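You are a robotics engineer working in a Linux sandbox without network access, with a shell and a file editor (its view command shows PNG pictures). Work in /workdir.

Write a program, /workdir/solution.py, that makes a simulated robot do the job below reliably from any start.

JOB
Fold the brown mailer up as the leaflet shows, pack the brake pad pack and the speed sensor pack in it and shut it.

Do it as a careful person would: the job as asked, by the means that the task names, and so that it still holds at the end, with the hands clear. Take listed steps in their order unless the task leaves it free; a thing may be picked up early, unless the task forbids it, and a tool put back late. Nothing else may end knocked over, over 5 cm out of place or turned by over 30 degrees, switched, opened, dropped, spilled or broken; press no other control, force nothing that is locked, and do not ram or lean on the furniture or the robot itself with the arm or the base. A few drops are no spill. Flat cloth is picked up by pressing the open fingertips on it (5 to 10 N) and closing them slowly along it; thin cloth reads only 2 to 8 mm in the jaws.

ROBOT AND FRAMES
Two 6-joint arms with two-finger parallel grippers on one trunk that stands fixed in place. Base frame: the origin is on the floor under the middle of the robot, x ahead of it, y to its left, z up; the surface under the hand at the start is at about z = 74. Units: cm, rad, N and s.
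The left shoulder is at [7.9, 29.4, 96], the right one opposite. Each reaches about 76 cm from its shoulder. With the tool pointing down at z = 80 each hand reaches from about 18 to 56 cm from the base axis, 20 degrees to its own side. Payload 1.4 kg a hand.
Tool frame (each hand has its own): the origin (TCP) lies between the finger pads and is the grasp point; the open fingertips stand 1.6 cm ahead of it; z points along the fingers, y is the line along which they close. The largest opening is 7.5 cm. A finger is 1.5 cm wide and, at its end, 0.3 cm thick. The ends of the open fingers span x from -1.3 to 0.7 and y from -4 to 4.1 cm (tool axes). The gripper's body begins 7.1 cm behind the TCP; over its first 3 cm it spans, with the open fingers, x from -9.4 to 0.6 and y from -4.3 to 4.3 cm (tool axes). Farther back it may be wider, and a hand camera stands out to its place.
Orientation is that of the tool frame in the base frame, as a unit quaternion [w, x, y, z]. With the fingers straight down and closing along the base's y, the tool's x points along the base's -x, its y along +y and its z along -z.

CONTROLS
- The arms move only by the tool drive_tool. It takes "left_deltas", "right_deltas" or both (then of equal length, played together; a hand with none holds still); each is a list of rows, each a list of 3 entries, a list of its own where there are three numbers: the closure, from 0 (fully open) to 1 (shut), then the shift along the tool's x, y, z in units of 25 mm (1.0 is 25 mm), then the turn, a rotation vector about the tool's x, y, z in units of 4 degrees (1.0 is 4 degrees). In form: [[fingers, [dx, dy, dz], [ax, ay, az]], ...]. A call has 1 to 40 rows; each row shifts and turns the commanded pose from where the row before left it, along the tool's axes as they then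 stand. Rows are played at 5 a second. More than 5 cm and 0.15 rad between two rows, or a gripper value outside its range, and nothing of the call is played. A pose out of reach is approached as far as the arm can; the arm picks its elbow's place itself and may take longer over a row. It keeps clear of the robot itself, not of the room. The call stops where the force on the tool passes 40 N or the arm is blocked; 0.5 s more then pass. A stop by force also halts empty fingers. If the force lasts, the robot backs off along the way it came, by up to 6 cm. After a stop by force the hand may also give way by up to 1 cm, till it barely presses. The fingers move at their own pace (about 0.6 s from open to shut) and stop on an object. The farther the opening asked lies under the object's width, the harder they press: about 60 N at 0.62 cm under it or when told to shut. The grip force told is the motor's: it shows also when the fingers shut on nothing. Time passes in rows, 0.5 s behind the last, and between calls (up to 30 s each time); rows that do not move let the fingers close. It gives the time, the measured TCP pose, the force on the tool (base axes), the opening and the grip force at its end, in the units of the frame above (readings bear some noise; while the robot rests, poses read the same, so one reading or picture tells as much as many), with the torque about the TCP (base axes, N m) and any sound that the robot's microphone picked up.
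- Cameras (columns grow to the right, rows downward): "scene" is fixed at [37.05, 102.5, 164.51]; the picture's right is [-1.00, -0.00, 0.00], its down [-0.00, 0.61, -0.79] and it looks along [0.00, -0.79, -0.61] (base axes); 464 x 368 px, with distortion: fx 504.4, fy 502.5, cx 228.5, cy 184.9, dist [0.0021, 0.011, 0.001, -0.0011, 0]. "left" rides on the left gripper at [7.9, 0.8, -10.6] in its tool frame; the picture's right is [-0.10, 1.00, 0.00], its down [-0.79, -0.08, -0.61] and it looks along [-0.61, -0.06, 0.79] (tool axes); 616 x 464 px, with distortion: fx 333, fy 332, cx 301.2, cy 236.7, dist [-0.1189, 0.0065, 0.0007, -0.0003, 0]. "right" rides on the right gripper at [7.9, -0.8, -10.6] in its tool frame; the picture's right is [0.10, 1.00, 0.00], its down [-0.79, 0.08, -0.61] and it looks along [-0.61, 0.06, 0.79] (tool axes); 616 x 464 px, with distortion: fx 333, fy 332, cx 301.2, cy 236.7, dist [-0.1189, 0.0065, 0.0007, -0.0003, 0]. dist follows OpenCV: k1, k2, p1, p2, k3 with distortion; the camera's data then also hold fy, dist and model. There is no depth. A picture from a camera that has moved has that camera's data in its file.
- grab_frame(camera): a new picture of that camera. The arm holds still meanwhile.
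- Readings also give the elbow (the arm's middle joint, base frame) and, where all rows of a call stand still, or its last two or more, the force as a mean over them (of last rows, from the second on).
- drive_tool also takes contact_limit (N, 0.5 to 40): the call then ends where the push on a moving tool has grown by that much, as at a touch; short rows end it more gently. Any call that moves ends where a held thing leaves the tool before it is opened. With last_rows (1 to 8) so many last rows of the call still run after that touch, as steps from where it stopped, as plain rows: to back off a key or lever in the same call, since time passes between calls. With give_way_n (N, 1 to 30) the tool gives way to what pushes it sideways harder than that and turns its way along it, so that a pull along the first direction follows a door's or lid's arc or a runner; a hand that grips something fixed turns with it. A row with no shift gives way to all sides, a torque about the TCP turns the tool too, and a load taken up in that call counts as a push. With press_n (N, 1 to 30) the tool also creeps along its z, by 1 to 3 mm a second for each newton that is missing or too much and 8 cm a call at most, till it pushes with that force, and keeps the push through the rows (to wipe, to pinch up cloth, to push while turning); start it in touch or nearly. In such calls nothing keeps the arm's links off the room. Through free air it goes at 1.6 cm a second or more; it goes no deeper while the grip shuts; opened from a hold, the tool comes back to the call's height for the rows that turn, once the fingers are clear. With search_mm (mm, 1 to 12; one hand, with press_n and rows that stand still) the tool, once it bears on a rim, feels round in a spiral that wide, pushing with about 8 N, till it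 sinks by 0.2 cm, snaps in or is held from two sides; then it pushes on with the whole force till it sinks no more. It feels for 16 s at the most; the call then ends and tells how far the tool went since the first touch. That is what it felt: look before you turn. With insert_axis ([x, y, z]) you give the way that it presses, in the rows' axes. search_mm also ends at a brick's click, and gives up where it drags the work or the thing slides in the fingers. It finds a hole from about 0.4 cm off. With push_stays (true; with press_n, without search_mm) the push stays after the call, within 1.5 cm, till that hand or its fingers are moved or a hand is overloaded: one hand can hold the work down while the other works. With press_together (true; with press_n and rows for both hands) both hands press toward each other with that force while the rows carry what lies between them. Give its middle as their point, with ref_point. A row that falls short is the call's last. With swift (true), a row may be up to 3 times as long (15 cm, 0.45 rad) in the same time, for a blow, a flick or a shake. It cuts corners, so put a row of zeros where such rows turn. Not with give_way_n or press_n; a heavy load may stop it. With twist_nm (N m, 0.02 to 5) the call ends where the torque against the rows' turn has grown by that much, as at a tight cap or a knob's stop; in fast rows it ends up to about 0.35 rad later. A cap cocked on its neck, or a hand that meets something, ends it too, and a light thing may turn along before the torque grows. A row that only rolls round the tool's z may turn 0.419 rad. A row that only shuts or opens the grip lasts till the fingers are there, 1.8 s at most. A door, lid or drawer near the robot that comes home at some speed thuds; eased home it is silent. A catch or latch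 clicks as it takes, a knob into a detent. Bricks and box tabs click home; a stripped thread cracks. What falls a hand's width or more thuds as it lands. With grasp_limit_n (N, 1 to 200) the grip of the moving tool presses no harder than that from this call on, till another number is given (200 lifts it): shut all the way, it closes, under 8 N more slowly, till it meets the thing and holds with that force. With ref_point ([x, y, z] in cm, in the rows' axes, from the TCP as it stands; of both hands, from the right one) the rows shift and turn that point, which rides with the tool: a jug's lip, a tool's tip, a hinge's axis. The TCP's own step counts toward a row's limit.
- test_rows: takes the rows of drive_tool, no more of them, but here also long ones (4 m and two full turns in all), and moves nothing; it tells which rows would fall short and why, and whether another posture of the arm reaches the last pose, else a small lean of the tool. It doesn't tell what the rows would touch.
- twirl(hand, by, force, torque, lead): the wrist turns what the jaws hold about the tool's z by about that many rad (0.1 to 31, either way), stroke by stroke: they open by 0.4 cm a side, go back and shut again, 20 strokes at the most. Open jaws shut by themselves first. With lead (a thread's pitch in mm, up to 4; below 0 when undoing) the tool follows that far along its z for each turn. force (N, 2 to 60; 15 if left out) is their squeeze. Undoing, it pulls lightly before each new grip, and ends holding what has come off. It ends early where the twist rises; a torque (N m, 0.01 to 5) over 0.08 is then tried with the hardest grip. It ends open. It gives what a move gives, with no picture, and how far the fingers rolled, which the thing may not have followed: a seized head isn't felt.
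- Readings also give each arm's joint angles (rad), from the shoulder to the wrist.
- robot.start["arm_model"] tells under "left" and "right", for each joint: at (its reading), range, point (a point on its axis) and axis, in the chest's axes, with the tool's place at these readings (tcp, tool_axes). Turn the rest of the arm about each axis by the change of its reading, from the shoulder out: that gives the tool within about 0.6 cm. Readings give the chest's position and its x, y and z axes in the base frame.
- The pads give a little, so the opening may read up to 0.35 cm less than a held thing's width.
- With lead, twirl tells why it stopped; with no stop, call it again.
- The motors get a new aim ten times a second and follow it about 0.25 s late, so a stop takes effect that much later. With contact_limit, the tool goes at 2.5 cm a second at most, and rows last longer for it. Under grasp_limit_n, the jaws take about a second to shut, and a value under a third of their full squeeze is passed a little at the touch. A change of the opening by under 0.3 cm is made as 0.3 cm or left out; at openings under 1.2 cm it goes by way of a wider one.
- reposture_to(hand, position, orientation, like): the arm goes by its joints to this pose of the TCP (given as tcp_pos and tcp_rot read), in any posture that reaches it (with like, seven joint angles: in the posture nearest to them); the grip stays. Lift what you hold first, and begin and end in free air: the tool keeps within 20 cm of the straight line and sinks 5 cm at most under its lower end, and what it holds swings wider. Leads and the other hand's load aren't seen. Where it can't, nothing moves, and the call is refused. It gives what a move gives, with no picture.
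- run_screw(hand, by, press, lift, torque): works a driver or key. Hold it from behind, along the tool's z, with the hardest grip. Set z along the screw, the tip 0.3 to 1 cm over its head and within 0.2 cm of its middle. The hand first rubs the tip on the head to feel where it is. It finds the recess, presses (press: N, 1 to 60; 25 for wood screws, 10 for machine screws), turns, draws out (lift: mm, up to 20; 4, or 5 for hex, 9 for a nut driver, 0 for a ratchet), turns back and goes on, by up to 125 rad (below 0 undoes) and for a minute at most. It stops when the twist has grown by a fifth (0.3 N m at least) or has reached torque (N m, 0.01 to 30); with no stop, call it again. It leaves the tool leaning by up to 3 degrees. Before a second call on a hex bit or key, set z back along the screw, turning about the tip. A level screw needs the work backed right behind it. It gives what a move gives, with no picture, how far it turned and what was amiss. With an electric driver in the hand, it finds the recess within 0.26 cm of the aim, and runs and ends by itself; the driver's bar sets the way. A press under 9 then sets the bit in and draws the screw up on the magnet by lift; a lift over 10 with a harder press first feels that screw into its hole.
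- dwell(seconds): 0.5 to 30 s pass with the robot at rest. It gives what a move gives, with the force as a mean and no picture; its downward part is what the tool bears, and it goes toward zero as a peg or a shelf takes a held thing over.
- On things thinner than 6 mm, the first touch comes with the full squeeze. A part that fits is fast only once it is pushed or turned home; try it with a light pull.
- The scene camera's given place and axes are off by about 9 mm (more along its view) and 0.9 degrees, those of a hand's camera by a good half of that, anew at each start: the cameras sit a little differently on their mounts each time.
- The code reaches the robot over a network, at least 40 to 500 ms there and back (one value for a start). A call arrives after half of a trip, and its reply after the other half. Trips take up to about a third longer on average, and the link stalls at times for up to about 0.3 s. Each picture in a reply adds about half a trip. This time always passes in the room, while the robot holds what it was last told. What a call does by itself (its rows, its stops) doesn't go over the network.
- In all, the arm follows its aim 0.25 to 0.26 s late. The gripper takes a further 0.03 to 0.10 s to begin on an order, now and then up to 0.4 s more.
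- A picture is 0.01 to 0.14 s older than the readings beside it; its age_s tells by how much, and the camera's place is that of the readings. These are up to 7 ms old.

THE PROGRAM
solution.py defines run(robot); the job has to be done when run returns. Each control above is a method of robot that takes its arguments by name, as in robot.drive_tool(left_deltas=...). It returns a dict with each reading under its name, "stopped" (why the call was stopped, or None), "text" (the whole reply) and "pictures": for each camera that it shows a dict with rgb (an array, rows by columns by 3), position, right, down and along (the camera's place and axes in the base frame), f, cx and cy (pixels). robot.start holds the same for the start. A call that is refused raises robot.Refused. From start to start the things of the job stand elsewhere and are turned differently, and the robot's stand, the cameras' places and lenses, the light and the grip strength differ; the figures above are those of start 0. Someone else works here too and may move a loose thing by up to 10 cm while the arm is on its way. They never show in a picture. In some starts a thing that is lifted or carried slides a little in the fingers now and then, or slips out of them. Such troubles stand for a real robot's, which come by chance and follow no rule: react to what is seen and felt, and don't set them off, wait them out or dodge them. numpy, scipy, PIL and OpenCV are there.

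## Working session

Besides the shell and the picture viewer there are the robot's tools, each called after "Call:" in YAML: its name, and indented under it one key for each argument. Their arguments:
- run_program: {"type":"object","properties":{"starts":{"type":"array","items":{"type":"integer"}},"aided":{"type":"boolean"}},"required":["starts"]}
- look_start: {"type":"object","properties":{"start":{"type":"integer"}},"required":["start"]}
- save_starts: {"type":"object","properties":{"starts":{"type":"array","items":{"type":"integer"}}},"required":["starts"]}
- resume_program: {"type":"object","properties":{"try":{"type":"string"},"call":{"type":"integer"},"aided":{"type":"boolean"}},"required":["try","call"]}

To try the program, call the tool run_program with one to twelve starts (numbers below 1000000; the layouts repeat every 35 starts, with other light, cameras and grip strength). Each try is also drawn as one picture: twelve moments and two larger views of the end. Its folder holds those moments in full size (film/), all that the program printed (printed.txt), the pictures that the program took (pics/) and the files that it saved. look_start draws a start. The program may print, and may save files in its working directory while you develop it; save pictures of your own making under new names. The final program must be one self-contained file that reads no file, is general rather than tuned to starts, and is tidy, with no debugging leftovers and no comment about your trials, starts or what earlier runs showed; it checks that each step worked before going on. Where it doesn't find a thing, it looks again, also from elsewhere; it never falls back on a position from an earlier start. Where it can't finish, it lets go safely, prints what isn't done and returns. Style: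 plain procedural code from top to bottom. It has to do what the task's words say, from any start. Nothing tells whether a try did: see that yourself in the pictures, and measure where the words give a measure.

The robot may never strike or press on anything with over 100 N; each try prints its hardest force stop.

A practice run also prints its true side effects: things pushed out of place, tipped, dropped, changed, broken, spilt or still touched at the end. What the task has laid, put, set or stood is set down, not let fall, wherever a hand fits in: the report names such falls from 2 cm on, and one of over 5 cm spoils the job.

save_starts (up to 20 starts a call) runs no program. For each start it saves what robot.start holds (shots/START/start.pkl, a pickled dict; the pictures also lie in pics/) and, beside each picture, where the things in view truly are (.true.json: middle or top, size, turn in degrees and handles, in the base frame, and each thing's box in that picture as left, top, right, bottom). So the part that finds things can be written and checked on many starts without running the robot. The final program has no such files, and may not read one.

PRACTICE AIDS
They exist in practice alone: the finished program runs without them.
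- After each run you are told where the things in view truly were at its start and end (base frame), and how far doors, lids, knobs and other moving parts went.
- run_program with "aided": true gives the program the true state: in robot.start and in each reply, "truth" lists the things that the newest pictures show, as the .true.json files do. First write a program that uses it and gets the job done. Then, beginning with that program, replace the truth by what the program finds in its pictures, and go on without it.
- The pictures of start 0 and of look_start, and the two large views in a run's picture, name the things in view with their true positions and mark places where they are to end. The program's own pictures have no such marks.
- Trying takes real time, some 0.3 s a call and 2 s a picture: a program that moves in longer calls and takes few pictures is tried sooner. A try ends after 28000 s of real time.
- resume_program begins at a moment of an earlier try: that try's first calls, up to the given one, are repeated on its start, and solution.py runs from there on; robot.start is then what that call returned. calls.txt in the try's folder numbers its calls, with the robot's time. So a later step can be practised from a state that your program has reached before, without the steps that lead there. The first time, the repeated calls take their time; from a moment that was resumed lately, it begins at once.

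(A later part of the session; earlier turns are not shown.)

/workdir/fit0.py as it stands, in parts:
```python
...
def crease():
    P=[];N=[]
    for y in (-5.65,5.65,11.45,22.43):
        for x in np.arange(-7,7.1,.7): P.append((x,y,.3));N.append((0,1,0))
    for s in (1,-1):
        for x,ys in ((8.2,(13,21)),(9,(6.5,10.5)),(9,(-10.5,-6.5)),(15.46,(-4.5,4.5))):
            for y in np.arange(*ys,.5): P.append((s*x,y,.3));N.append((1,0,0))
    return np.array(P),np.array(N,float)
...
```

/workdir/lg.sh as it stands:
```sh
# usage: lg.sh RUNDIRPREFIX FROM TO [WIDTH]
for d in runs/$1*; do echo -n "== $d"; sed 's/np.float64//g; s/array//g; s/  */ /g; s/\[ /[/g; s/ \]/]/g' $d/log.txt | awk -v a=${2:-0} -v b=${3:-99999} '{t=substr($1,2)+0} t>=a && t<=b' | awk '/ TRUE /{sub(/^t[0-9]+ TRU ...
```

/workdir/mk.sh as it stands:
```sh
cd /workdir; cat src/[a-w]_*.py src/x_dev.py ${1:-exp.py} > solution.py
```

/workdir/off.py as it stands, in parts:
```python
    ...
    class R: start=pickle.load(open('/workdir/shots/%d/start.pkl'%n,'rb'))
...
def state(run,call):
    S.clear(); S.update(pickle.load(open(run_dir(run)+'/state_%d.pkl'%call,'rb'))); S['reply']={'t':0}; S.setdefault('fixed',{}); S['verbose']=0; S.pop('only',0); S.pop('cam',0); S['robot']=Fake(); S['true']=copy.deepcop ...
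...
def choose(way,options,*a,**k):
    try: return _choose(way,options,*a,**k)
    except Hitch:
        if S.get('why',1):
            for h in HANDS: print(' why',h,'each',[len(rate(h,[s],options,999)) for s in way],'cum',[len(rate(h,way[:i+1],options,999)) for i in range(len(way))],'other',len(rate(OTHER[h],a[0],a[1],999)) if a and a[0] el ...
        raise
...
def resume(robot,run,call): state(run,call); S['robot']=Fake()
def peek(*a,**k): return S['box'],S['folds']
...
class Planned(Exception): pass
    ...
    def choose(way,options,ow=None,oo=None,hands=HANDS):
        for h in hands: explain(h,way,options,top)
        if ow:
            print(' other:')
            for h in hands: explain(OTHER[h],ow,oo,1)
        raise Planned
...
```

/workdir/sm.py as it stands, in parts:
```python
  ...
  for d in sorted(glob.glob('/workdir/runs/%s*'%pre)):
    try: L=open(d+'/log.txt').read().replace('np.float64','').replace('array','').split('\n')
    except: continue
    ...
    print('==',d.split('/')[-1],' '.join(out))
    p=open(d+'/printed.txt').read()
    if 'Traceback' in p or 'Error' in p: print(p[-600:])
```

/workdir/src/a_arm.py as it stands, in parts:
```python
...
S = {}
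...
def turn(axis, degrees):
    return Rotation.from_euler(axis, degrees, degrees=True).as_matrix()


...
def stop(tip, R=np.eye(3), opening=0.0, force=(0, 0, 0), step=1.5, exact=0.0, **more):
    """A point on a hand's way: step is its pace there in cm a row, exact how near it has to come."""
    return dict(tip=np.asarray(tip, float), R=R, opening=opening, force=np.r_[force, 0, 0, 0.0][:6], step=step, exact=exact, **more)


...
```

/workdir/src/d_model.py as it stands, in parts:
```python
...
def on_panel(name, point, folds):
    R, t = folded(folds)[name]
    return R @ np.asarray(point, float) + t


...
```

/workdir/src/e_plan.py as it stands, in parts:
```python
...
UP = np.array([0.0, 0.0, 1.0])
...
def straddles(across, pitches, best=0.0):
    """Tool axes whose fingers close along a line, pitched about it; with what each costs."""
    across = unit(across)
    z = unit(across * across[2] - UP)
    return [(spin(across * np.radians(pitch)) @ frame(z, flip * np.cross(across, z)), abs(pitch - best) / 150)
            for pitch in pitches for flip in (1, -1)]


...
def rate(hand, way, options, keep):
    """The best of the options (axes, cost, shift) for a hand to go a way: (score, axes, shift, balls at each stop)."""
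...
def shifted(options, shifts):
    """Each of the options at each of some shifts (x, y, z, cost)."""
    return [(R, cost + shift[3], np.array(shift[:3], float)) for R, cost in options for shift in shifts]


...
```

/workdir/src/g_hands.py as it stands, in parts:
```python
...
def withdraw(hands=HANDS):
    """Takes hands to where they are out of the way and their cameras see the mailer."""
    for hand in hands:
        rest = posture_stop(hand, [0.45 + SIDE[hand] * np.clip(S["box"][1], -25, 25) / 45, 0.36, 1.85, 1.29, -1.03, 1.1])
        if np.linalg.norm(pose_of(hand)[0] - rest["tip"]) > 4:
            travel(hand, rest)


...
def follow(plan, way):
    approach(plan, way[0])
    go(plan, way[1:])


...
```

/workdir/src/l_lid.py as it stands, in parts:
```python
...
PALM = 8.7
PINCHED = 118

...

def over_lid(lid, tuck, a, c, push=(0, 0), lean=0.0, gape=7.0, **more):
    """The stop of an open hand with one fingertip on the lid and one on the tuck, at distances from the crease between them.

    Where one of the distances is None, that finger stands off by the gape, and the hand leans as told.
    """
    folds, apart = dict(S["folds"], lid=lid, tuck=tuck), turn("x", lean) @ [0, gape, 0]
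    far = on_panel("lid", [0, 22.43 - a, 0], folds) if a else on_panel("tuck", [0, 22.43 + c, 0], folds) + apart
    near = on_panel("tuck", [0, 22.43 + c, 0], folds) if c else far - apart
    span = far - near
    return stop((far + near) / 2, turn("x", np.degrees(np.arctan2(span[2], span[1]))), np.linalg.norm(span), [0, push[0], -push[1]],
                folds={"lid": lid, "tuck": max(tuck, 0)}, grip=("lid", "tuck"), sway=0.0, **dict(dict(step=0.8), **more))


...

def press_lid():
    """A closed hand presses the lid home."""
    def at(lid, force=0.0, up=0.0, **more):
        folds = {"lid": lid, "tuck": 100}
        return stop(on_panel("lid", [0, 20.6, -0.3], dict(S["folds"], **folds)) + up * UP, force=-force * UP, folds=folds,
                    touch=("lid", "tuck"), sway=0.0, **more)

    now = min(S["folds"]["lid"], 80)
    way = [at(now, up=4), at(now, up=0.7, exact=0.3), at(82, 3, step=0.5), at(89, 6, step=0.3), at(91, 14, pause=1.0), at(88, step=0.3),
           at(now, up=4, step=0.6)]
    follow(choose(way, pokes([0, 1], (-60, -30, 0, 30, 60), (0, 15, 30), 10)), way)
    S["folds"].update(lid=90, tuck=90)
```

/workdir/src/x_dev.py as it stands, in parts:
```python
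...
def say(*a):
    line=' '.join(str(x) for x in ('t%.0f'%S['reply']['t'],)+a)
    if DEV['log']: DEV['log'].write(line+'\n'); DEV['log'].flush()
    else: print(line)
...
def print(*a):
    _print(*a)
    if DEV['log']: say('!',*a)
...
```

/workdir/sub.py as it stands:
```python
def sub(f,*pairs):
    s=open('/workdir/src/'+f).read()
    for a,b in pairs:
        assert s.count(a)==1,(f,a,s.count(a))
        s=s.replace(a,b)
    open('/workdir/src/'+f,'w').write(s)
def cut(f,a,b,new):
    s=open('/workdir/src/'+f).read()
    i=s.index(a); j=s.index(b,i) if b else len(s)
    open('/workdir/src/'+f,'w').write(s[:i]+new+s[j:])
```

View /workdir/v/a.png

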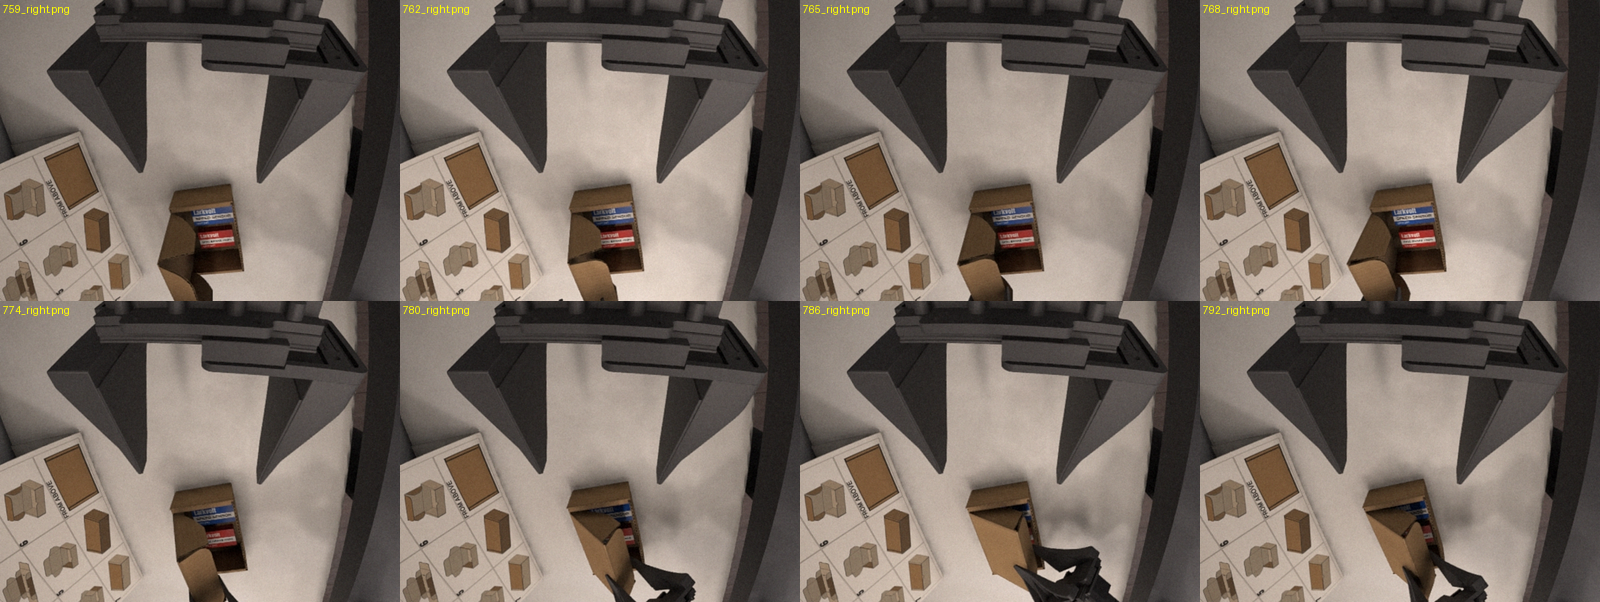

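```bash
cd /workdir; grep -o "tuck=1[0-9][0-9]\b" runs/*/log.txt runs/*/printed.txt | sort | uniq -c | awk '{print $2}' | tr '\n' ' ' | sed 's/runs\///g; s/\/log.txt//g; s/\/printed.txt//g; s/_start0//g' | cut -c1-2500; ls; ls runs/092_start3
```

```text
061:tuck=108 061:tuck=109 061:tuck=114 061:tuck=116 061:tuck=118 061:tuck=121 061:tuck=126 061:tuck=133 061:tuck=136 061:tuck=140 066:tuck=102 066:tuck=108 066:tuck=109 066:tuck=112 066:tuck=129 066:tuck=130 066:tuck=132 066:tuck=135 066:tuck=140 094_start3:tuck=108 094_start3:tuck=113 094_start3:tuck=115 
cal0.pkl
cal10.pkl
cal_off.py
err0.pkl
err0.py
err1.py
exp.py
exp_a.py
exp_lift.py
fit0.py
kin.py
kp.py
last.sh
lg.sh
lib0.py
mk.sh
mos.py
off.py
old
ov.py
ov2.py
pics
pr.sh
runs
shots
sm.py
solution.py
src
start0
sub.py
t.py
t2.py
tips0.py
tips1.py
top.py
tr.py
v
calls.txt
film
film.png
log.txt
obs_0026.pkl
obs_0048.pkl
obs_0051.pkl
obs_0055.pkl
obs_0066.pkl
obs_0069.pkl
obs_0072.pkl
obs_0083.pkl
obs_0106.pkl
obs_0109.pkl
obs_0114.pkl
obs_0131.pkl
obs_0151.pkl
obs_0154.pkl
obs_0166.pkl
obs_0170.pkl
obs_0186.pkl
obs_0189.pkl
obs_0196.pkl
obs_0204.pkl
obs_0207.pkl
obs_0215.pkl
obs_0219.pkl
obs_0221.pkl
obs_0225.pkl
obs_0231.pkl
obs_0240.pkl
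obs_0244.pkl
obs_0246.pkl
obs_0250.pkl
obs_0252.pkl
obs_0264.pkl
obs_0270.pkl
obs_0276.pkl
obs_0289.pkl
obs_0295.pkl
obs_0304.pkl
obs_0336.pkl
obs_0339.pkl
obs_0347.pkl
obs_0402.pkl
obs_0405.pkl
obs_0421.pkl
obs_0424.pkl
obs_0433.pkl
obs_0477.pkl
obs_0493.pkl
obs_0507.pkl
obs_0522.pkl
obs_0536.pkl
obs_0539.pkl
obs_0549.pkl
obs_0561.pkl
obs_0565.pkl
obs_0578.pkl
obs_0594.pkl
obs_0598.pkl
obs_0608.pkl
obs_0623.pkl
obs_0627.pkl
obs_0637.pkl
obs_0653.pkl
obs_0656.pkl
obs_0666.pkl
obs_0681.pkl
obs_0685.pkl
obs_0693.pkl
obs_0696.pkl
obs_0717.pkl
obs_0720.pkl
obs_0726.pkl
obs_0729.pkl
obs_0741.pkl
obs_0744.pkl
obs_0754.pkl
pics
printed.txt
solution.py
state_106.pkl
state_151.pkl
state_166.pkl
state_186.pkl
state_204.pkl
state_219.pkl
state_225.pkl
state_244.pkl
state_250.pkl
state_264.pkl
state_289.pkl
state_336.pkl
state_402.pkl
state_421.pkl
state_477.pkl
state_48.pkl
state_507.pkl
state_536.pkl
state_561.pkl
state_594.pkl
state_623.pkl
state_653.pkl
state_66.pkl
state_681.pkl
state_693.pkl
state_717.pkl
state_726.pkl
state_741.pkl
state_754.pkl
state_83.pkl
```

```bash
cd /workdir; grep -h "tuck=1[2-4][0-9]\b" -B1 runs/066*/log.txt runs/066*/printed.txt 2>/dev/null | sed 's/  */ /g' | cut -c1-200 | head -30; echo; grep -h "tuck=1[2-4][0-9]\b" -B1 -A1 runs/061*/log.txt runs/061*/printed.txt 2>/dev/null| sed 's/  */ /g' | cut -c1-200 | head -24;  sh lg.sh 092_start3 1042 1340 200
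```

```text
t891 [-0. 3.24 14.75] r tip [ 0.01 3.29 14.31] pull [ 6 -27 -9 37 -10 13] F [-0.75 3.61 -2. ] op 3.5
t891 TRUE [ 43.44 1.2 -88.91] e0.06 tuck=129
t893 [-0. 1.04 13.67] r tip [ 0.27 1.07 13.7 ] pull [ 10 -20 38 -28 -34 -16] F [-2.46 10.33 2.9 ] op 3.5
t893 TRUE [ 43.09 1.05 -89.49] e0.06 lid=12 tuck=130
t897 [-0. -0.58 12.44] r tip [-0.11 -0.41 12.58] pull [ 15 43 -10 69 27 -20] F [ 6.41 -6.39 2.5 ] op 3.5
t897 TRUE [ 42.47 1.22 -89.67] e0.06 lid=21 tuck=135
t899 [-0. -1.88 10.88] r tip [ 0.01 -1.83 11.12] pull [ 6 -9 21 19 -22 6] F [-3.61 6.55 1.2 ] op 3.5
t899 TRUE [ 42.2 1.13 -89.99] e0.07 lid=32 tuck=140
--
t909 [ 0. -3.73 7.26] r tip [ 0.07 -3.94 6.91] pull [-10 -13 -7 97 24 -25] F [-1.71 -0.38 -3.9 ] op 3.53
t909 TRUE [ 42.21 0.84 -90.64] e0.06 lid=75 tuck=132

t884 [-0. 3.9 15.15] r tip [-0.14 3.81 14.9 ] pull [ 9 -32 -11 -31 2 13] F [ 1.01 0.91 -2.9 ] op 3.6
t884 TRUE [ 35.77 -2.9 282.45] e0.07 lid=4 tuck=121
t885 STOP stopped in row 1 (right hand): the held thing left the tool; the commanded []
--
t894 [ 0. -0.53 12.61] r tip [ 0.07 -0.28 12.69] pull [ 20 -34 6 34 4 -16] F [ 0.92 -1.42 -2.4 ] op 3.63
t894 TRUE [ 34.98 -3.26 282.6 ] e0.06 lid=27 tuck=126
t896 [ 0. -1.76 10.94] r tip [ 0.04 -0.5 11.92] pull [ 15 -16 48 4 -37 -2] F [-0.28 5.89 3.6 ] op 3.78
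t896 TRUE [ 34.97 -3.28 282.51] e0.07 tuck=133
t898 [ 0. -2.37 9.65] r tip [-0.12 -0.08 11.39] pull [ 18 29 47 45 -25 -2] F [1.78 2.59 9.5 ] op 3.84
t898 TRUE [ 34.96 -3.28 282.52] e0.08 lid=31 tuck=140 top+=89 inner+=91
t900 [ 0. -2.75 8.74] r tip [-0.12 -1.11 9.9 ] pull [ 18 24 42 38 -32 -30] F [1.9 2.66 7.4 ] op 3.81
t900 TRUE [ 34.85 -3.33 282.28] e0.08 lid=42 tuck=136 wing+=87
t902 [ 0. -3.12 8.04] r tip [-0.09 -1.64 9.17] pull [ 16 29 35 85 10 -37] F [1.3 2.28 8.3 ] op 3.81
== runs/092_start3
t1042 pack speed (([41.1, -5. , 73.7]), -4, (1.7), (0.57)) ([40.5, -3.6, 75.1], 179.0)
t1042 obs536 lr 0.88 [42.3 -0.8 -92.1] err[0.6 -0.6 -1.] wing+=34/38  M536
t1042 DONE pack_both front=89 back=90 fe+=90 be+=90 wing+=34 outer+=90 top+=82 inner+=98 fe-=90 be-=90 outer-=90 top-=82 inner-=98 M536
t1042 plan left 0.84 [0. 0. 0.] tilt90 az-30 | [4. 0. 0.] tilt90 az110
t1052 obs539 lr 0.90 [42.2 -0.7 -92.1] err[0.5 -0.5 -1.1] 
t1063 obs549 l 0.87 [42.2 -0.3 -91.5] err[0.4 -0.5 -1.5] 
t1090 obs561 lr 0.87 [41.1 -0.1 -86.6] err[0.4 -0.7 -1.3] wing-=25/24 wing+=34/37  M561
t1090 plan left 1.00 [0. 0. 0.] tilt90 az-40 | [4. 0. 0.] tilt90 az130
t1100 obs565 lr 0.81 [41.2 0. -86.3] err[0.5 -0.6 -1.] 
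t1114 obs578 l 0.83 [41.7 0.2 -90.8] err[0.5 -0.5 -1.4] 
t1144 obs594 lr 0.94 [41.8 -0.1 -90.9] err[0.5 -0.6 -1.1] wing-=90/93  M594
t1144 plan right 0.94 [0. 0. 0.] tilt90 az-140 | [-2. 0. 0.] tilt90 az60
t1158 obs598 lr 0.83 [41.8 -0.2 -91.] err[0.5 -0.7 -1.2] 
t1168 obs608 r 0.89 [41.8 -0.1 -89.1] err[0.4 -0.8 -0.4] 
t1195 obs623 lr 0.91 [41.9 0.1 -89.3] err[0.5 -0.6 -1.] wing+=18/18  M623
t1195 plan right 0.88 [0. 0. 0.] tilt90 az-140 | [-2. 0. 0.] tilt90 az60
t1208 obs627 lr 0.85 [42. 0. -89.6] err[0.5 -0.7 -1.3] 
t1220 obs637 r 0.85 [41.7 -0. -89.1] err[0.3 -0.7 -0.3] 
t1252 obs653 lr 0.90 [41.9 0.2 -89.6] err[0.3 -0.6 -1.] wing+=100/101 wing-=90/93  M653
t1252 plan right 0.48 [4. 0. 0.] tilt90 az-130 | [-4. 0. 0.] tilt90 az60
t1263 obs656 lr 0.88 [41.8 0.2 -89.6] err[0.3 -0.7 -1.1] wing-=89/93 
t1274 obs666 r 0.84 [42.2 -0. -88.8] err[0.6 -0.8 -0.4] 
t1304 obs681 lr 0.93 [42.1 0.1 -89.2] err[0.3 -0.7 -1.1] wing-=89/93 tuck=28/33  M681
t1304 plan left 1.00 [-4. 0. 0.] tilt0 az0 
t1316 obs685 lr 0.93 [42.2 0.1 -89.3] err[0.5 -0.6 -1.2] tuck=29/33 
t1338 obs693 lr 0.93 [43.4 -0.5 -88.1] err[0.3 -0.8 -0.9] wing-=90/93 tuck=61/63  M693
t1338 DONE fold_lid front=90 back=90 tuck=61 fe+=90 be+=90 wing+=100 outer+=90 top+=82 inner+=98 fe-=90 be-=90 wing-=90 outer-=90 top-=82 inner-=98 M693
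t1338 plan left 0.33 [0. 0. 0.] tilt40 az0 
```

```bash
cd /workdir; for r in 06[0-9] 070; do for d in runs/$r*; do echo "== $d $(cat $d/log.txt $d/printed.txt 2>/dev/null | grep -c lid=)"; cat $d/log.txt $d/printed.txt 2>/dev/null | grep -E "lid=(7|8|9)[0-9]" | sed 's/  */ /g' | tail -4 | cut -c1-210; done; done; sh lg.sh 086 1230 1400 200 | tail -32
```

```text
== runs/060_start0 9
== runs/061_start0 14
== runs/062_start0 11
t896 TRUE [ 46.36 -4.6 263.65] e0.06 lid=72 tuck=55
== runs/063_start0 1
== runs/064_start0 2
== runs/065_start0 10
== runs/066_start0 18
t909 TRUE [ 42.21 0.84 -90.64] e0.06 lid=75 tuck=132
t912 TRUE [ 42.14 0.72 -90.97] e0.07 lid=77 tuck=112
t913 TRUE [ 42.05 0.66 -91.21] e0.06 lid=81 tuck=109
t916 TRUE [ 42.04 0.67 -91.21] e0.08 front=88 lid=84 tuck=112
== runs/067_start0 5
t940 TRUE [ 42.55 0.67 -91.56] e0.06 lid=90 tuck=90
t942 TRUE [ 42.5 0.64 -91.32] e0.06 lid=91 tuck=88
t952 TRUE a [ 42.5 0.63 -91.33] e0.06 front=89 back=91 lid=91 tuck=88 fe+=90 be+?=90 wing+=92 outer+=90 top+=83 inner+=96 fe-?=90 be-?=90 wing-=96 outer-=90 top-=83 inner-=96
t973 TRUE b [ 42.5 0.63 -91.3 ] e0.07 front=89 back?=91 lid=91 tuck?=88 fe+?=90 be+?=90 wing+?=92 outer+=90 top+=83 inner+=96 fe-?=90 be-?=90 wing-?=96 outer-=90 top-=83 inner-=96
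== runs/068_start7 0
== runs/069_start7 0
== runs/070_start13 0
== runs/070_start17 0
== runs/070_start2 0
== runs/070_start4 0
== runs/070_start9 0
== runs/086_start0
t1252 obs646 lr 0.94 [42. -0.2 -91.] err[0.3 0.1 -0.] wing-=100/101 top+=53/86 top-=66/81 fe+=93/90 inner+=119/93 inner-=112/98  M646
t1252 plan right 0.79 [0. 0. 0.] tilt90 az-150 | [-2. 0. 0.] tilt90 az70
t1261 obs649 lr 0.88 [41.7 -0.1 -91.2] err[0.1 0.2 -0.2] top-=65/81 inner-=113/98 top+=55/86 fe+=93/90 inner+=117/93 
t1272 obs658 r 0.89 [41.9 -0.3 -88.9] err[-0. 0.1 0.7] inner-=113/98 top-=65/81 fe+=93/90 inner+=117/93 top+=55/86 
t1305 obs672 lr 0.94 [42.1 0.2 -89.2] err[0.2 0.3 0.] wing+=101/101 top-=62/81 top+=56/86 inner-=115/98 fe+=93/90 inner+=116/93  M672
t1305 plan right 0.49 [4. 0. 0.] tilt90 az-130 | [-4. 0. 0.] tilt90 az60
t1315 obs675 lr 0.90 [42. 0.1 -89.4] err[0.1 0.3 -0.3] top-=62/81 inner-=116/98 top+=59/86 
t1327 obs685 r 0.73 [41.7 -0.5 -88.5] err[-0. -0.1 0.5] inner-=116/98 top-=63/81 
t1357 obs700 lr 0.94 [42.1 -0.2 -90.1] err[0.3 0.3 -0.1] top+=57/86 top-=60/81 inner+=116/93 tuck=35/35 inner-=117/98  M700
t1357 plan left 1.00 [-4. 0. 0.] tilt0 az0 
t1369 obs704 lr 0.94 [42. -0.1 -90.3] err[0.2 0.4 -0.2] top-=60/81 inner-=118/98 top+=58/86 
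t1392 obs711 lr 0.94 [43.3 -0.6 -88.8] err[0.2 0.3 -0.] top+=56/86 top-=58/81 inner+=117/93 tuck=62/64 inner-=119/98  M711
t1392 DONE fold_lid front=91 back=89 tuck=62 fe+=90 be+=88 wing+=100 outer+=88 top+=56 inner+=117 fe-=88 be-=92 wing-=101 outer-=89 top-=58 inner-=119 M711
t1392 plan left 0.72 [0. 0. 0.] tilt50 az0 
```

```bash
cd /workdir; cat > /tmp/t.py <<'E'
exec(open('/workdir/off.py').read())
state('092_start3',693); S['apart'][:]=99
def die(lid,tuck,c,lean,w=3.0,up=0,**more):
    folds=dict(S['folds'],lid=lid,tuck=tuck); R=turn('x',lean)
    return stop(on_panel('tuck',[0,22.43+c,0],folds)+R@[0,w/2,up],R,w,folds={'lid':lid,'tuck':tuck},grip=('lid','tuck'),sway=0,**more)
for lam,L0 in ((10,15),(20,15),(20,25),(10,25)):
  way=[die(0,62,2.8,L0-lam,up=3),die(L0/2,90,2.8,L0-lam)]+[die(L,115,2.8,L-lam) for L in (L0,45,70)]+[die(76,100,2,76-lam-10,w=4.5)]
  for tilts in ([0],[-20,20],[-35,35]):
    print('lam',lam,'L0',L0,'tilt',tilts[-1],end=' : ')
    for box in ((39,0,-90),(42,0,-90),(45,0,-90),(42,8,-90),(45,8,-90),(42,16,-90),(45,16,-90),(42,0,-110),(42,0,-125),(42,8,-110),(42,8,-125)):
        S['box']=np.array(box,float)
        r=[x['score'] for h in ['left'] for x in rate(h,way,shifted(straddles([0,1,0],tilts),[(x,0,0,0) for x in (-3,0,3)]),5)]
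        print('%.1f'%max(r+[0]),end=' ')
    print()
E
python3 /tmp/t.py
```

```text
Traceback (most recent call last):
  File "/tmp/t.py", line 9, in <module>
    print('lam',lam,'L0',L0,'tilt',tilts[-1],end=' : ')
    ~~~~~^^^^^^^^^^^^^^^^^^^^^^^^^^^^^^^^^^^^^^^^^^^^^^
TypeError: print() got an unexpected keyword argument 'end'
```

```bash
cd /workdir; echo "print=_print" >> off.py; python3 /tmp/t.py
```

```text
lam 10 L0 15 tilt 0 : 0.0 0.0 0.0 0.0 0.2 0.8 0.8 0.0 0.0 0.5 0.3 
lam 10 L0 15 tilt 20 : 0.7 0.7 0.2 0.7 0.7 0.7 0.7 0.7 0.0 0.7 0.6 
lam 10 L0 15 tilt 35 : 0.7 0.7 0.7 0.7 0.7 0.4 0.7 0.6 0.0 0.7 0.3 
lam 20 L0 15 tilt 0 : 0.0 0.0 0.0 0.0 0.0 0.0 0.0 0.0 0.0 0.0 0.0 
lam 20 L0 15 tilt 20 : 0.0 0.0 0.0 0.7 0.0 0.7 0.0 0.0 0.0 0.0 0.0 
lam 20 L0 15 tilt 35 : 0.7 0.7 0.2 0.7 0.2 0.7 0.1 0.0 0.0 0.0 0.0 
lam 20 L0 25 tilt 0 : 0.0 0.0 0.0 0.0 0.2 0.9 0.9 0.0 0.0 0.5 0.3 
lam 20 L0 25 tilt 20 : 0.7 0.7 0.1 0.7 0.7 0.7 0.7 0.7 0.0 0.7 0.6 
lam 20 L0 25 tilt 35 : 0.7 0.7 0.7 0.7 0.7 0.7 0.7 0.6 0.0 0.7 0.3 
lam 10 L0 25 tilt 0 : 0.8 0.7 0.0 0.8 0.8 0.8 0.8 0.8 0.8 0.8 0.8 
lam 10 L0 25 tilt 20 : 0.7 0.7 0.7 0.7 0.7 0.7 0.7 0.7 0.7 0.7 0.7 
lam 10 L0 25 tilt 35 : 0.7 0.7 0.7 0.7 0.7 0.4 0.7 0.7 0.7 0.7 0.7 
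```

```bash
cd /workdir; python3 - <<'E'
exec(open('/workdir/sub.py').read())
cut('l_lid.py','def over_lid(','def press_lid','''def over_lid(name, spot, lid, tuck, lean, gape, force=0.0, **more):
    """The stop of a hand that straddles the crease between lid and tuck, with one fingertip on one of them, so far from that crease."""
    R, way = turn("x", lean), 1 if name == "tuck" else -1
    tip = on_panel(name, [0, 22.43 + way * spot, 0], dict(S["folds"], lid=lid, tuck=tuck)) + way * gape / 2 * R[:, 1]
    return stop(tip, R, gape, -force * R[:, 2], folds={"lid": lid, "tuck": tuck}, grip=("lid", "tuck"), sway=0.0, **dict(dict(step=0.8), **more))


def swing_lid():
    """The lid and the tuck are pinched to a V and swung down until the tuck is in the box."""
    lid, tuck = S["folds"]["lid"], S["folds"]["tuck"]
    start = max(lid, 18)
    first = over_lid("tuck", 2.8, lid, tuck, start - 4, 4.4)
    way = [dict(first, tip=first["tip"] + up * first["R"][:, 2], exact=exact) for up, exact in ((4, 0), (0.6, 0.2))]
    way += [over_lid("tuck", 2.8, (lid + start) / 2, 92, start - 4, 4.4, 2), over_lid("tuck", 2.8, start, PINCHED, start - 4, 4.2, 3.5, exact=0.2, mend=2)]
    way += [over_lid("tuck", 2.8, start, PINCHED, start - 5, 2.7, 2, step=0.4, pause=0.2)]
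    way += [over_lid("tuck", 2.8, a, PINCHED, a - 7, 2.7, 1.5, exact=0.3, mend=2) for a in (32, 45, 56, 64, 71) if a > start + 6]
    way += [over_lid("lid", 1.8, *at, step=0.3) for at in ((75, 105, 45, 3.6, 3), (79, 100, 24, 5, 5), (84, 95, 15, 6.5, 6), (76, 95, 15, 6.5))]
    way.append(dict(way[-1], tip=way[-1]["tip"] + 7 * UP, step=1.5))
    follow(choose(way, shifted(straddles([0, 1, 0], range(-30, 31, 10)), [(x, 0, 0, abs(x) / 20) for x in (-2, 0, 2)])), way)
    S["folds"].update(lid=78, tuck=95)


''')
E
cat > exp.py <<'E'
def run(robot):
    resume(robot,'092_start3',693)
    S.update(verbose=3,cam=('scene','right'))
    try: swing_lid()
    except Hitch as e: say(e)
    S['verbose']=0; withdraw(); peek('a',('left','right'))
E
sh mk.sh; cat > /tmp/t.py <<'E'
exec(open('/workdir/off.py').read())
state('092_start3',693); swing_lid()
E
python3 /tmp/t.py
```

```text
 why left each [8, 9, 12, 12, 12, 16, 20, 23, 25, 25, 0, 19, 18, 17, 16] cum [8, 8, 8, 7, 7, 7, 7, 7, 7, 7, 0, 0, 0, 0, 0] other 
 why right each [14, 16, 17, 18, 17, 21, 25, 27, 29, 28, 0, 21, 20, 20, 18] cum [14, 14, 14, 13, 12, 11, 11, 11, 11, 11, 0, 0, 0, 0, 0] other Traceback (most recent call last):
  File "/tmp/t.py", line 2, in <module>
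    state('092_start3',693); swing_lid()
                             ~~~~~~~~~^^
  File "all", line 1854, in swing_lid
  File "<string>", line 55, in choose
  File "all", line 583, in choose
Hitch: the hands find no room for this
```

Call:
resume_program:
  try: "092_start3"
  call: 693
  aided: true

```text
start 3: the program ran to its end; ended at 1340 s after 3 calls; force stops 0; side effects: none; picture: runs/095_start3/film.png
truly, at the start (base frame, cm): brown mailer middle [45.9, -7.3, 74.1], turned 99.0 degrees; brake pad pack middle [37.6, 42.4, 74.8], turned -130.0 degrees; brown mailer inside top [45.5, -7.4, 74.3], turned 99.0 degrees; speed sensor pack middle [32.6, -32.7, 74.8], turned -109.0 degrees; brown mailer lid middle [29.2, -10.0, 74.1], turned to -0.0 degrees (shut 90.0, open 0.0); brown mailer left lid wing middle [30.7, -20.2, 74.1], turned to 0.0 degrees (shut 90.0, open 0.0); brown mailer back wall middle [37.4, -8.7, 74.1], turned to -0.0 degrees (shut 90.0, open 0.0); brown mailer tuck flap middle [21.2, -11.3, 74.1], turned to -0.0 degrees (shut 90.0, open 0.0); brown mailer left back ear middle [39.4, -20.0, 74.1], turned to 0.0 degrees (shut 90.0, open 0.0); brown mailer right lid wing middle [27.5, 0.2, 74.1], turned to 0.0 degrees (shut 90.0, open 0.0); brown mailer right back ear middle [35.8, 2.7, 74.1], turned to 0.0 degrees (shut 90.0, open 0.0); brown mailer left outer wall middle [47.8, -19.4, 74.1], turned to -0.0 degrees (shut 90.0, open 0.0); brown mailer left wall top middle [48.3, -22.6, 74.1], turned to 0.0 degrees (shut 90.0, open 0.0); brown mailer left inner wall middle [48.8, -25.8, 74.1], turned to 0.0 degrees (shut 90.0, open 0.0); brown mailer right outer wall middle [44.0, 4.8, 74.1], turned to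 -0.0 degrees (shut 90.0, open 0.0); brown mailer front wall middle [54.3, -6.0, 74.1], turned to 0.0 degrees (shut 90.0, open 0.0)
truly, at the end (base frame, cm): brown mailer middle [43.1, 0.2, 74.1], turned -87.0 degrees; brake pad pack middle [42.1, 3.4, 75.1], turned -178.0 degrees; brown mailer inside top [43.5, 0.3, 74.3], turned -87.0 degrees; speed sensor pack middle [42.1, -3.3, 75.1], turned -178.0 degrees; brown mailer right lid wing middle [46.9, -7.4, 85.5], turned to 101.0 degrees (shut 90.0, open 0.0); brown mailer left lid wing middle [46.1, 8.5, 85.5], turned to 93.1 degrees (shut 90.0, open 0.0); brown mailer right wall top middle [43.5, -8.8, 80.0], turned to 79.9 degrees (shut 90.0, open 0.0); brown mailer left wall top middle [42.6, 9.3, 80.0], turned to 83.5 degrees (shut 90.0, open 0.0); brown mailer right outer wall middle [43.5, -9.1, 77.1], turned to 89.6 degrees (shut 90.0, open 0.0); brown mailer right inner wall middle [43.5, -8.4, 77.2], turned to 99.3 degrees (shut 90.0, open 0.0); brown mailer tuck flap middle [46.2, 0.4, 92.0], turned to 63.4 degrees (shut 90.0, open 0.0); brown mailer left outer wall middle [42.6, 9.6, 77.1], turned to 89.6 degrees (shut 90.0, open 0.0); brown mailer left inner wall middle [42.6, 8.9, 77.2], turned to 95.8 degrees (shut 90.0, open 0.0); brown mailer lid middle [48.6, 0.5, 85.4], turned to 1.6 degrees (shut 90.0, open 0.0); brown mailer front wall middle [37.4, 0.0, 77.0], turned to 90.4 degrees (shut 90.0, open 0.0); brown mailer back wall middle [48.7, 0.5, 77.1], turned to 89.7 degrees (shut 90.0, open 0.0)
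truly, parts that move: brown mailer lid turns from 90 (shut) to 0 (open) degrees: -0 at the start, -0 to 1.6 on the way, 1.6 at the end; brown mailer left lid wing turns from 90 (shut) to 0 (open) degrees: 0 at the start, 0 to 93.1 on the way, 93.1 at the end; brown mailer back wall turns from 90 (shut) to 0 (open) degrees: -0 at the start, -0 to 89.7 on the way, 89.7 at the end; brown mailer tuck flap turns from 90 (shut) to 0 (open) degrees: -0 at the start, -0 to 63.4 on the way, 63.4 at the end; brown mailer left back ear turns from 90 (shut) to 0 (open) degrees: 0 at the start, 0 to 89.5 on the way, 89.5 at the end; brown mailer right lid wing turns from 90 (shut) to 0 (open) degrees: 0 at the start, 0 to 101 on the way, 101 at the end; brown mailer right back ear turns from 90 (shut) to 0 (open) degrees: 0 at the start, 0 to 0 on the way, 0 at the end; brown mailer left outer wall turns from 90 (shut) to 0 (open) degrees: -0 at the start, -0 to 89.6 on the way, 89.6 at the end
```

```bash
cd /workdir; sh lg.sh 095 0 9999 190
```

```text
== runs/095_start3
t1339 the hands find no room for this => a [43.1 0.2 -87.2] front=90 back=90 lid=2 tuck=63 fe+?=90 be+?=90 wing+=101 outer+=90 top+=80 inner+=99 fe-?=90 be-=90 wing-=93 outer-=90 top-=84 inn
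```

```bash
cd /workdir; python3 - <<'E'
exec(open('/workdir/sub.py').read())
sub('l_lid.py',("((75, 105, 45, 3.6, 3), (79, 100, 24, 5, 5), (84, 95, 15, 6.5, 6)","((73, 105, 36, 3.4, 3), (78, 100, 19, 5, 5), (84, 95, 12, 6.5, 6)"),("(76, 95, 15, 6.5))]","(76, 95, 12, 6.5))]"),("(32, 45, 56, 64, 71)","(32, 45, 56, 64, 70)"))
E
sh mk.sh; python3 /tmp/t.py
```

```text
t0 plan left 1.00 [0. 0. 0.] tilt20 az0 
```

Call:
resume_program:
  try: "092_start3"
  call: 693
  aided: true

```text
start 3: the program ran to its end; ended at 1394 s after 60 calls; force stops 0; side effects: none; picture: runs/096_start3/film.png
truly, at the start (base frame, cm): brown mailer middle [45.9, -7.3, 74.1], turned 99.0 degrees; brake pad pack middle [37.6, 42.4, 74.8], turned -130.0 degrees; brown mailer inside top [45.5, -7.4, 74.3], turned 99.0 degrees; speed sensor pack middle [32.6, -32.7, 74.8], turned -109.0 degrees; brown mailer lid middle [29.2, -10.0, 74.1], turned to -0.0 degrees (shut 90.0, open 0.0); brown mailer left lid wing middle [30.7, -20.2, 74.1], turned to 0.0 degrees (shut 90.0, open 0.0); brown mailer back wall middle [37.4, -8.7, 74.1], turned to -0.0 degrees (shut 90.0, open 0.0); brown mailer tuck flap middle [21.2, -11.3, 74.1], turned to -0.0 degrees (shut 90.0, open 0.0); brown mailer left back ear middle [39.4, -20.0, 74.1], turned to 0.0 degrees (shut 90.0, open 0.0); brown mailer right lid wing middle [27.5, 0.2, 74.1], turned to 0.0 degrees (shut 90.0, open 0.0); brown mailer right back ear middle [35.8, 2.7, 74.1], turned to 0.0 degrees (shut 90.0, open 0.0); brown mailer left outer wall middle [47.8, -19.4, 74.1], turned to -0.0 degrees (shut 90.0, open 0.0); brown mailer left wall top middle [48.3, -22.6, 74.1], turned to 0.0 degrees (shut 90.0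, open 0.0); brown mailer left inner wall middle [48.8, -25.8, 74.1], turned to 0.0 degrees (shut 90.0, open 0.0); brown mailer right outer wall middle [44.0, 4.8, 74.1], turned to -0.0 degrees (shut 90.0, open 0.0); brown mailer front wall middle [54.3, -6.0, 74.1], turned to 0.0 degrees (shut 90.0, open 0.0)
truly, at the end (base frame, cm): brown mailer middle [48.0, 0.3, 74.1], turned -89.0 degrees; brake pad pack middle [46.5, 3.7, 75.1], turned -179.0 degrees; brown mailer inside top [48.4, 0.3, 74.3], turned -89.0 degrees; speed sensor pack middle [46.8, -3.3, 75.1], turned -179.0 degrees; brown mailer right lid wing middle [48.6, -7.5, 83.1], turned to 100.8 degrees (shut 90.0, open 0.0); brown mailer left lid wing middle [48.2, 8.4, 83.0], turned to 93.0 degrees (shut 90.0, open 0.0); brown mailer right wall top middle [48.2, -8.7, 80.0], turned to 79.9 degrees (shut 90.0, open 0.0); brown mailer left wall top middle [47.8, 9.4, 80.0], turned to 83.5 degrees (shut 90.0, open 0.0); brown mailer right outer wall middle [48.2, -9.0, 77.1], turned to 89.6 degrees (shut 90.0, open 0.0); brown mailer tuck flap middle [44.3, 0.3, 87.8], turned to 68.8 degrees (shut 90.0, open 0.0); brown mailer right inner wall middle [48.1, -8.3, 77.2], turned to 99.3 degrees (shut 90.0, open 0.0); brown mailer left outer wall middle [47.8, 9.7, 77.1], turned to 89.6 degrees (shut 90.0, open 0.0); brown mailer left inner wall middle [47.8, 9.0, 77.2], turned to 95.7 degrees (shut 90.0, open 0.0); brown mailer lid middle [50.1, 0.4, 84.3], turned to 36.8 degrees (shut 90.0, open 0.0); brown mailer front wall middle [42.3, 0.2, 77.0], turned to 90.4 degrees (shut 90.0, open 0.0); brown mailer back wall middle [53.5, 0.5, 77.1], turned to 91.2 degrees (shut 90.0, open 0.0)
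truly, parts that move: brown mailer lid turns from 90 (shut) to 0 (open) degrees: -0 at the start, -0 to 72.6 on the way, 36.8 at the end; brown mailer left lid wing turns from 90 (shut) to 0 (open) degrees: 0 at the start, 0 to 93.1 on the way, 93 at the end; brown mailer back wall turns from 90 (shut) to 0 (open) degrees: -0 at the start, -0 to 91.3 on the way, 91.2 at the end; brown mailer tuck flap turns from 90 (shut) to 0 (open) degrees: -0 at the start, -0 to 116.1 on the way, 68.8 at the end; brown mailer left back ear turns from 90 (shut) to 0 (open) degrees: 0 at the start, 0 to 89.5 on the way, 89.5 at the end; brown mailer right lid wing turns from 90 (shut) to 0 (open) degrees: 0 at the start, 0 to 101 on the way, 100.8 at the end; brown mailer right back ear turns from 90 (shut) to 0 (open) degrees: 0 at the start, 0 to 0 on the way, 0 at the end; brown mailer left outer wall turns from 90 (shut) to 0 (open) degrees: -0 at the start, -0 to 89.6 on the way, 89.6 at the end
```

```bash
cd /workdir; sh lg.sh 096 0 9999 190
```

```text
== runs/096_start3
t1339 plan left 1.00 [0. 0. 0.] tilt20 az0 
t1348 obs697 lr 0.93 [43.5 -0.5 -88.2] err[0.4 -0.7 -1.] wing-=89/93 
t1351 [-0. 5. 19.5] l tip [0. 5.1 19.6] F [1.7 -0.4 4.2] op 4.37 0.0 => [43.1 0.2 -87.2] front=90 back=90 lid=2 tuck=63 fe+?=90 be+?=90 wing+=101 outer+=90 top+=80 inner+=99 fe-?=90 be-=90 w
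t1352 [0. 3.2 16.9] l tip [-0.1 3.7 17.2] F [7.6 11. 5.] op 4.34 0.1 => [43.1 0.2 -87.1] lid=6 tuck=96
t1358 [-0. 2.3 15.] l tip [-0. 1.9 14.9] F [-3.3 -7.3 6.7] op 4.37 0.3 => [43.2 0.2 -87.7] lid=16 tuck=116
t1359 [-0. 1.5 14.8] l tip [-0. 1.8 14.8] F [7.9 11.5 3.9] op 2.86 6.8 => [44. 0.3 -87.7] back=91 lid=18
t1364 [0. -0.5 13.5] l tip [0.1 -0.4 13.6] F [-6.3 -6.6 -0.5] op 2.81 3.5 => [43.9 0.3 -87.7] lid=34 tuck=113
t1366 [-0. -2. 11.9] l tip [-0. -1.9 12.] F [6.3 5.2 0.9] op 2.76 2.1 => [44.1 0.2 -87.8] lid=44 tuck=110
t1368 [-0. -3. 10.4] l tip [0.1 -2.9 10.2] F [0.2 0.5 5.3] op 2.74 1.2 => [44.9 0.3 -87.4] lid=59 tuck=95
t1369 [-0. -3.5 9.1] l tip [0. -3.4 8.9] F [0.2 0.6 5.5] op 2.74 0.3 => [45.4 0.4 -87.1] lid=67 tuck=84
t1371 [-0. -3.8 8.1] l tip [-0.2 -3.7 8.3] F [3.1 2.7 -5.] op 2.71 0.1 => [45.9 0.4 -87.2] tuck=80
t1376 [0. -4.4 7.8] l tip [-0.2 -4.2 7.6] F [-0.2 -1.5 -5.1] op 3.31 0.2 => [47.1 0.3 -87.2] lid=60
t1379 [-0. -5.7 7.2] l tip [-1. -5.8 5.8] F [-5.9 -6.6 0.9] op 4.82 0.0 => [48. 0.3 -88.8] lid=37 tuck=69
t1381 [0. -6.6 6.4] l tip [-1.2 -7.1 4.6] F [-6.4 -6.8 1.3] op 6.53 0.0 => [48. 0.3 -88.8] 
t1384 [-0. -6.4 7.7] l tip [-0.2 -6.2 7.4] F [-0.5 0.1 -5.1] op 6.53 0.1 => [48. 0.3 -88.8] 
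t1386 [-0. -6.4 14.7] l tip [0.2 -5.8 14.8] F [-0.8 -0.4 -4.8] op 6.53 0.1 => [48. 0.3 -88.8]  => a [48. 0.3 -88.8] front=90 back=91 lid=37 tuck=69 fe+?=90 be+?=90 wing+=101 outer+=90 top+=8
```

```bash
cd /workdir; python3 - <<'E'
exec(open('/workdir/sub.py').read())
cut('l_lid.py','    first = over_lid(','    way.append(dict(way[-1], tip=way[-1]["tip"] + 7','''    first = over_lid("tuck", 3.0, lid, tuck, start - 4, 4.6)
    way = [dict(first, tip=first["tip"] + up * first["R"][:, 2], exact=exact) for up, exact in ((4, 0), (0.6, 0.2))]
    way += [over_lid("tuck", 3.0, (lid + start) / 2, 95, start - 4, 4.6, 2), over_lid("tuck", 3.2, start, 122, start - 4, 4.2, 3.5, exact=0.2, mend=2)]
    way += [over_lid("tuck", 3.5, start, PINCHED, start - 6, 2.4, 3, step=0.4, exact=0.2, mend=2)]
    way += [over_lid("tuck", 3.5, a, PINCHED, a - 9, 2.4, 1, exact=0.3, mend=2) for a in (32, 45, 56, 64, 70) if a > start + 6]
    way += [over_lid("lid", 2.8, *at, step=0.3) for at in ((73, 120, 45, 3.3, 2), (76, 105, 30, 4.4, 3), (80, 100, 18, 5.6, 5), (85, 95, 12, 7, 6), (76, 95, 12, 7))]
''')
sub('l_lid.py',("PINCHED = 118","PINCHED = 141"))
E
sh mk.sh; python3 /tmp/t.py
```

```text
t0 plan right 0.53 [2. 0. 0.] tilt10 az180 
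```

Call:
resume_program:
  try: "092_start3"
  call: 693
  aided: true

```text
start 3: the program ran to its end; ended at 1400 s after 72 calls; force stops 0; side effects: none; picture: runs/097_start3/film.png
truly, at the start (base frame, cm): brown mailer middle [45.9, -7.3, 74.1], turned 99.0 degrees; brake pad pack middle [37.6, 42.4, 74.8], turned -130.0 degrees; brown mailer inside top [45.5, -7.4, 74.3], turned 99.0 degrees; speed sensor pack middle [32.6, -32.7, 74.8], turned -109.0 degrees; brown mailer lid middle [29.2, -10.0, 74.1], turned to -0.0 degrees (shut 90.0, open 0.0); brown mailer left lid wing middle [30.7, -20.2, 74.1], turned to 0.0 degrees (shut 90.0, open 0.0); brown mailer back wall middle [37.4, -8.7, 74.1], turned to -0.0 degrees (shut 90.0, open 0.0); brown mailer tuck flap middle [21.2, -11.3, 74.1], turned to -0.0 degrees (shut 90.0, open 0.0); brown mailer left back ear middle [39.4, -20.0, 74.1], turned to 0.0 degrees (shut 90.0, open 0.0); brown mailer right lid wing middle [27.5, 0.2, 74.1], turned to 0.0 degrees (shut 90.0, open 0.0); brown mailer right back ear middle [35.8, 2.7, 74.1], turned to 0.0 degrees (shut 90.0, open 0.0); brown mailer left outer wall middle [47.8, -19.4, 74.1], turned to -0.0 degrees (shut 90.0, open 0.0); brown mailer left wall top middle [48.3, -22.6, 74.1], turned to 0.0 degrees (shut 90.0, open 0.0); brown mailer left inner wall middle [48.8, -25.8, 74.1], turned to 0.0 degrees (shut 90.0, open 0.0); brown mailer right outer wall middle [44.0, 4.8, 74.1], turned to -0.0 degrees (shut 90.0, open 0.0); brown mailer front wall middle [54.3, -6.0, 74.1], turned to 0.0 degrees (shut 90.0, open 0.0)
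truly, at the end (base frame, cm): brown mailer middle [48.5, 1.4, 74.1], turned -83.0 degrees; brake pad pack middle [47.0, 4.6, 75.1], turned -174.0 degrees; brown mailer inside top [48.9, 1.5, 74.3], turned -83.0 degrees; speed sensor pack middle [47.7, -2.4, 75.1], turned -173.0 degrees; brown mailer left lid wing middle [48.0, 9.5, 83.1], turned to 93.0 degrees (shut 90.0, open 0.0); brown mailer left wall top middle [47.5, 10.4, 80.0], turned to 83.5 degrees (shut 90.0, open 0.0); brown mailer right lid wing middle [49.9, -6.3, 83.1], turned to 100.7 degrees (shut 90.0, open 0.0); brown mailer right wall top middle [49.5, -7.5, 80.0], turned to 79.9 degrees (shut 90.0, open 0.0); brown mailer left outer wall middle [47.4, 10.7, 77.1], turned to 89.6 degrees (shut 90.0, open 0.0); brown mailer left inner wall middle [47.5, 10.0, 77.2], turned to 95.7 degrees (shut 90.0, open 0.0); brown mailer tuck flap middle [44.9, 1.0, 88.0], turned to 67.8 degrees (shut 90.0, open 0.0); brown mailer right outer wall middle [49.6, -7.9, 77.1], turned to 89.6 degrees (shut 90.0, open 0.0); brown mailer right inner wall middle [49.5, -7.2, 77.2], turned to 99.3 degrees (shut 90.0, open 0.0); brown mailer lid middle [50.7, 1.7, 84.3], turned to 36.0 degrees (shut 90.0, open 0.0); brown mailer front wall middle [42.9, 0.8, 77.0], turned to 90.4 degrees (shut 90.0, open 0.0); brown mailer back wall middle [54.1, 2.1, 77.1], turned to 91.2 degrees (shut 90.0, open 0.0)
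truly, parts that move: brown mailer lid turns from 90 (shut) to 0 (open) degrees: -0 at the start, -0 to 70.9 on the way, 36 at the end; brown mailer left lid wing turns from 90 (shut) to 0 (open) degrees: 0 at the start, 0 to 93.1 on the way, 93 at the end; brown mailer back wall turns from 90 (shut) to 0 (open) degrees: -0 at the start, -0 to 91.3 on the way, 91.2 at the end; brown mailer tuck flap turns from 90 (shut) to 0 (open) degrees: -0 at the start, -0 to 116.1 on the way, 67.8 at the end; brown mailer left back ear turns from 90 (shut) to 0 (open) degrees: 0 at the start, 0 to 89.5 on the way, 89.5 at the end; brown mailer right lid wing turns from 90 (shut) to 0 (open) degrees: 0 at the start, 0 to 101 on the way, 100.7 at the end; brown mailer right back ear turns from 90 (shut) to 0 (open) degrees: 0 at the start, 0 to 0 on the way, 0 at the end; brown mailer left outer wall turns from 90 (shut) to 0 (open) degrees: -0 at the start, -0 to 89.6 on the way, 89.6 at the end
```

```bash
cd /workdir; sh lg.sh 097 0 9999 190
```

```text
== runs/097_start3
t1339 plan right 0.53 [2. 0. 0.] tilt10 az180 
t1348 obs697 lr 0.89 [43.5 -0.4 -87.8] err[0.5 -0.7 -0.6] wing-=90/93 
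t1353 [2. 4.9 19.6] r tip [2. 4.9 19.6] F [10.3 -12.9 -4.9] op 4.61 0.0 => [43.1 0.2 -87.1] front=90 back=90 tuck=64 fe+?=90 be+?=90 wing+=101 outer+=90 top+=80 inner+=99 fe-?=90 be-?=90 win
t1355 [2. 3.1 16.7] r tip [2.2 3.1 16.5] F [-5.6 9.7 5.9] op 4.61 0.0 => [43.1 0.2 -87.1] lid=9 tuck=106
t1359 [2. 2.1 14.6] r tip [1.7 2.2 14.2] F [0.7 -2.1 -3.3] op 4.32 1.9 => [44.5 0.7 -85.3] back=91 lid=18 tuck=115
t1361 STOP row 4 (right hand): the held thing left the tool 
t1366 [2. 2.1 13.4] r tip [1.9 2.3 13.5] F [7.6 -10.4 0.8] op 2.33 3.3 => [46.4 0.7 -85.1] lid=36
t1368 [2. 0.4 12.3] r tip [2. 0.4 12.4] F [-4.8 6.3 1.4] op 2.26 0.4 => [46.7 0.8 -85.] lid=50 tuck=88
t1370 [2. -0.9 10.9] r tip [2.1 -1. 10.7] F [-6.6 5.7 -0.8] op 2.26 1.2 => [46.7 0.8 -84.9] lid=61 tuck=76 inner-?=98
t1371 [2. -1.7 9.6] r tip [2.1 -1.7 9.5] F [-0.3 -0.4 5.5] op 2.26 1.3 => [46.8 0.8 -84.8] lid=68 tuck=71
t1374 [2. -2.2 8.5] r tip [2. -2.2 8.5] F [2.3 0.2 -5.1] op 2.26 0.0 => [47.6 1.1 -84.7] lid=62 tuck=78
t1378 [2. -2.4 7.7] r tip [2.1 -2.4 7.7] F [-3.5 3.7 -5.9] op 2.26 0.6 => [48.2 1.3 -83.7] lid=58 inner-=96
t1381 [2. -3.3 7.3] r tip [2.2 -3.2 7.] F [-0.7 -0.1 -6.8] op 3.17 0.0 => [48.5 1.4 -83.4] lid=36 tuck=68
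t1383 [2. -4.1 7.] r tip [2.3 -4.2 6.5] F [4.7 -4.8 0.7] op 4.37 0.1 => [48.5 1.4 -83.4] 
t1386 [2. -5. 6.7] r tip [2.8 -5.5 5.3] F [5.2 -7.2 0.3] op 5.64 0.0 => [48.5 1.4 -83.4] 
t1387 [2. -5.9 6.1] r tip [3. -6.7 4.4] F [4.6 -6.6 1.4] op 7.03 0.1 => [48.5 1.4 -83.4] 
t1390 [2. -5.7 7.4] r tip [2.1 -5.8 7.1] F [-0.1 -1.5 -5.5] op 7.03 0.1 => [48.5 1.4 -83.4] 
t1392 [2. -5.7 14.4] r tip [1.7 -5.4 14.4] F [-1. -1.2 -4.8] op 7.03 0.1 => [48.5 1.4 -83.4]  => a [48.5 1.4 -83.4] front=90 back=91 lid=36 tuck=68 fe+=90 be+?=90 wing+=101 outer+=90 top+=80
```

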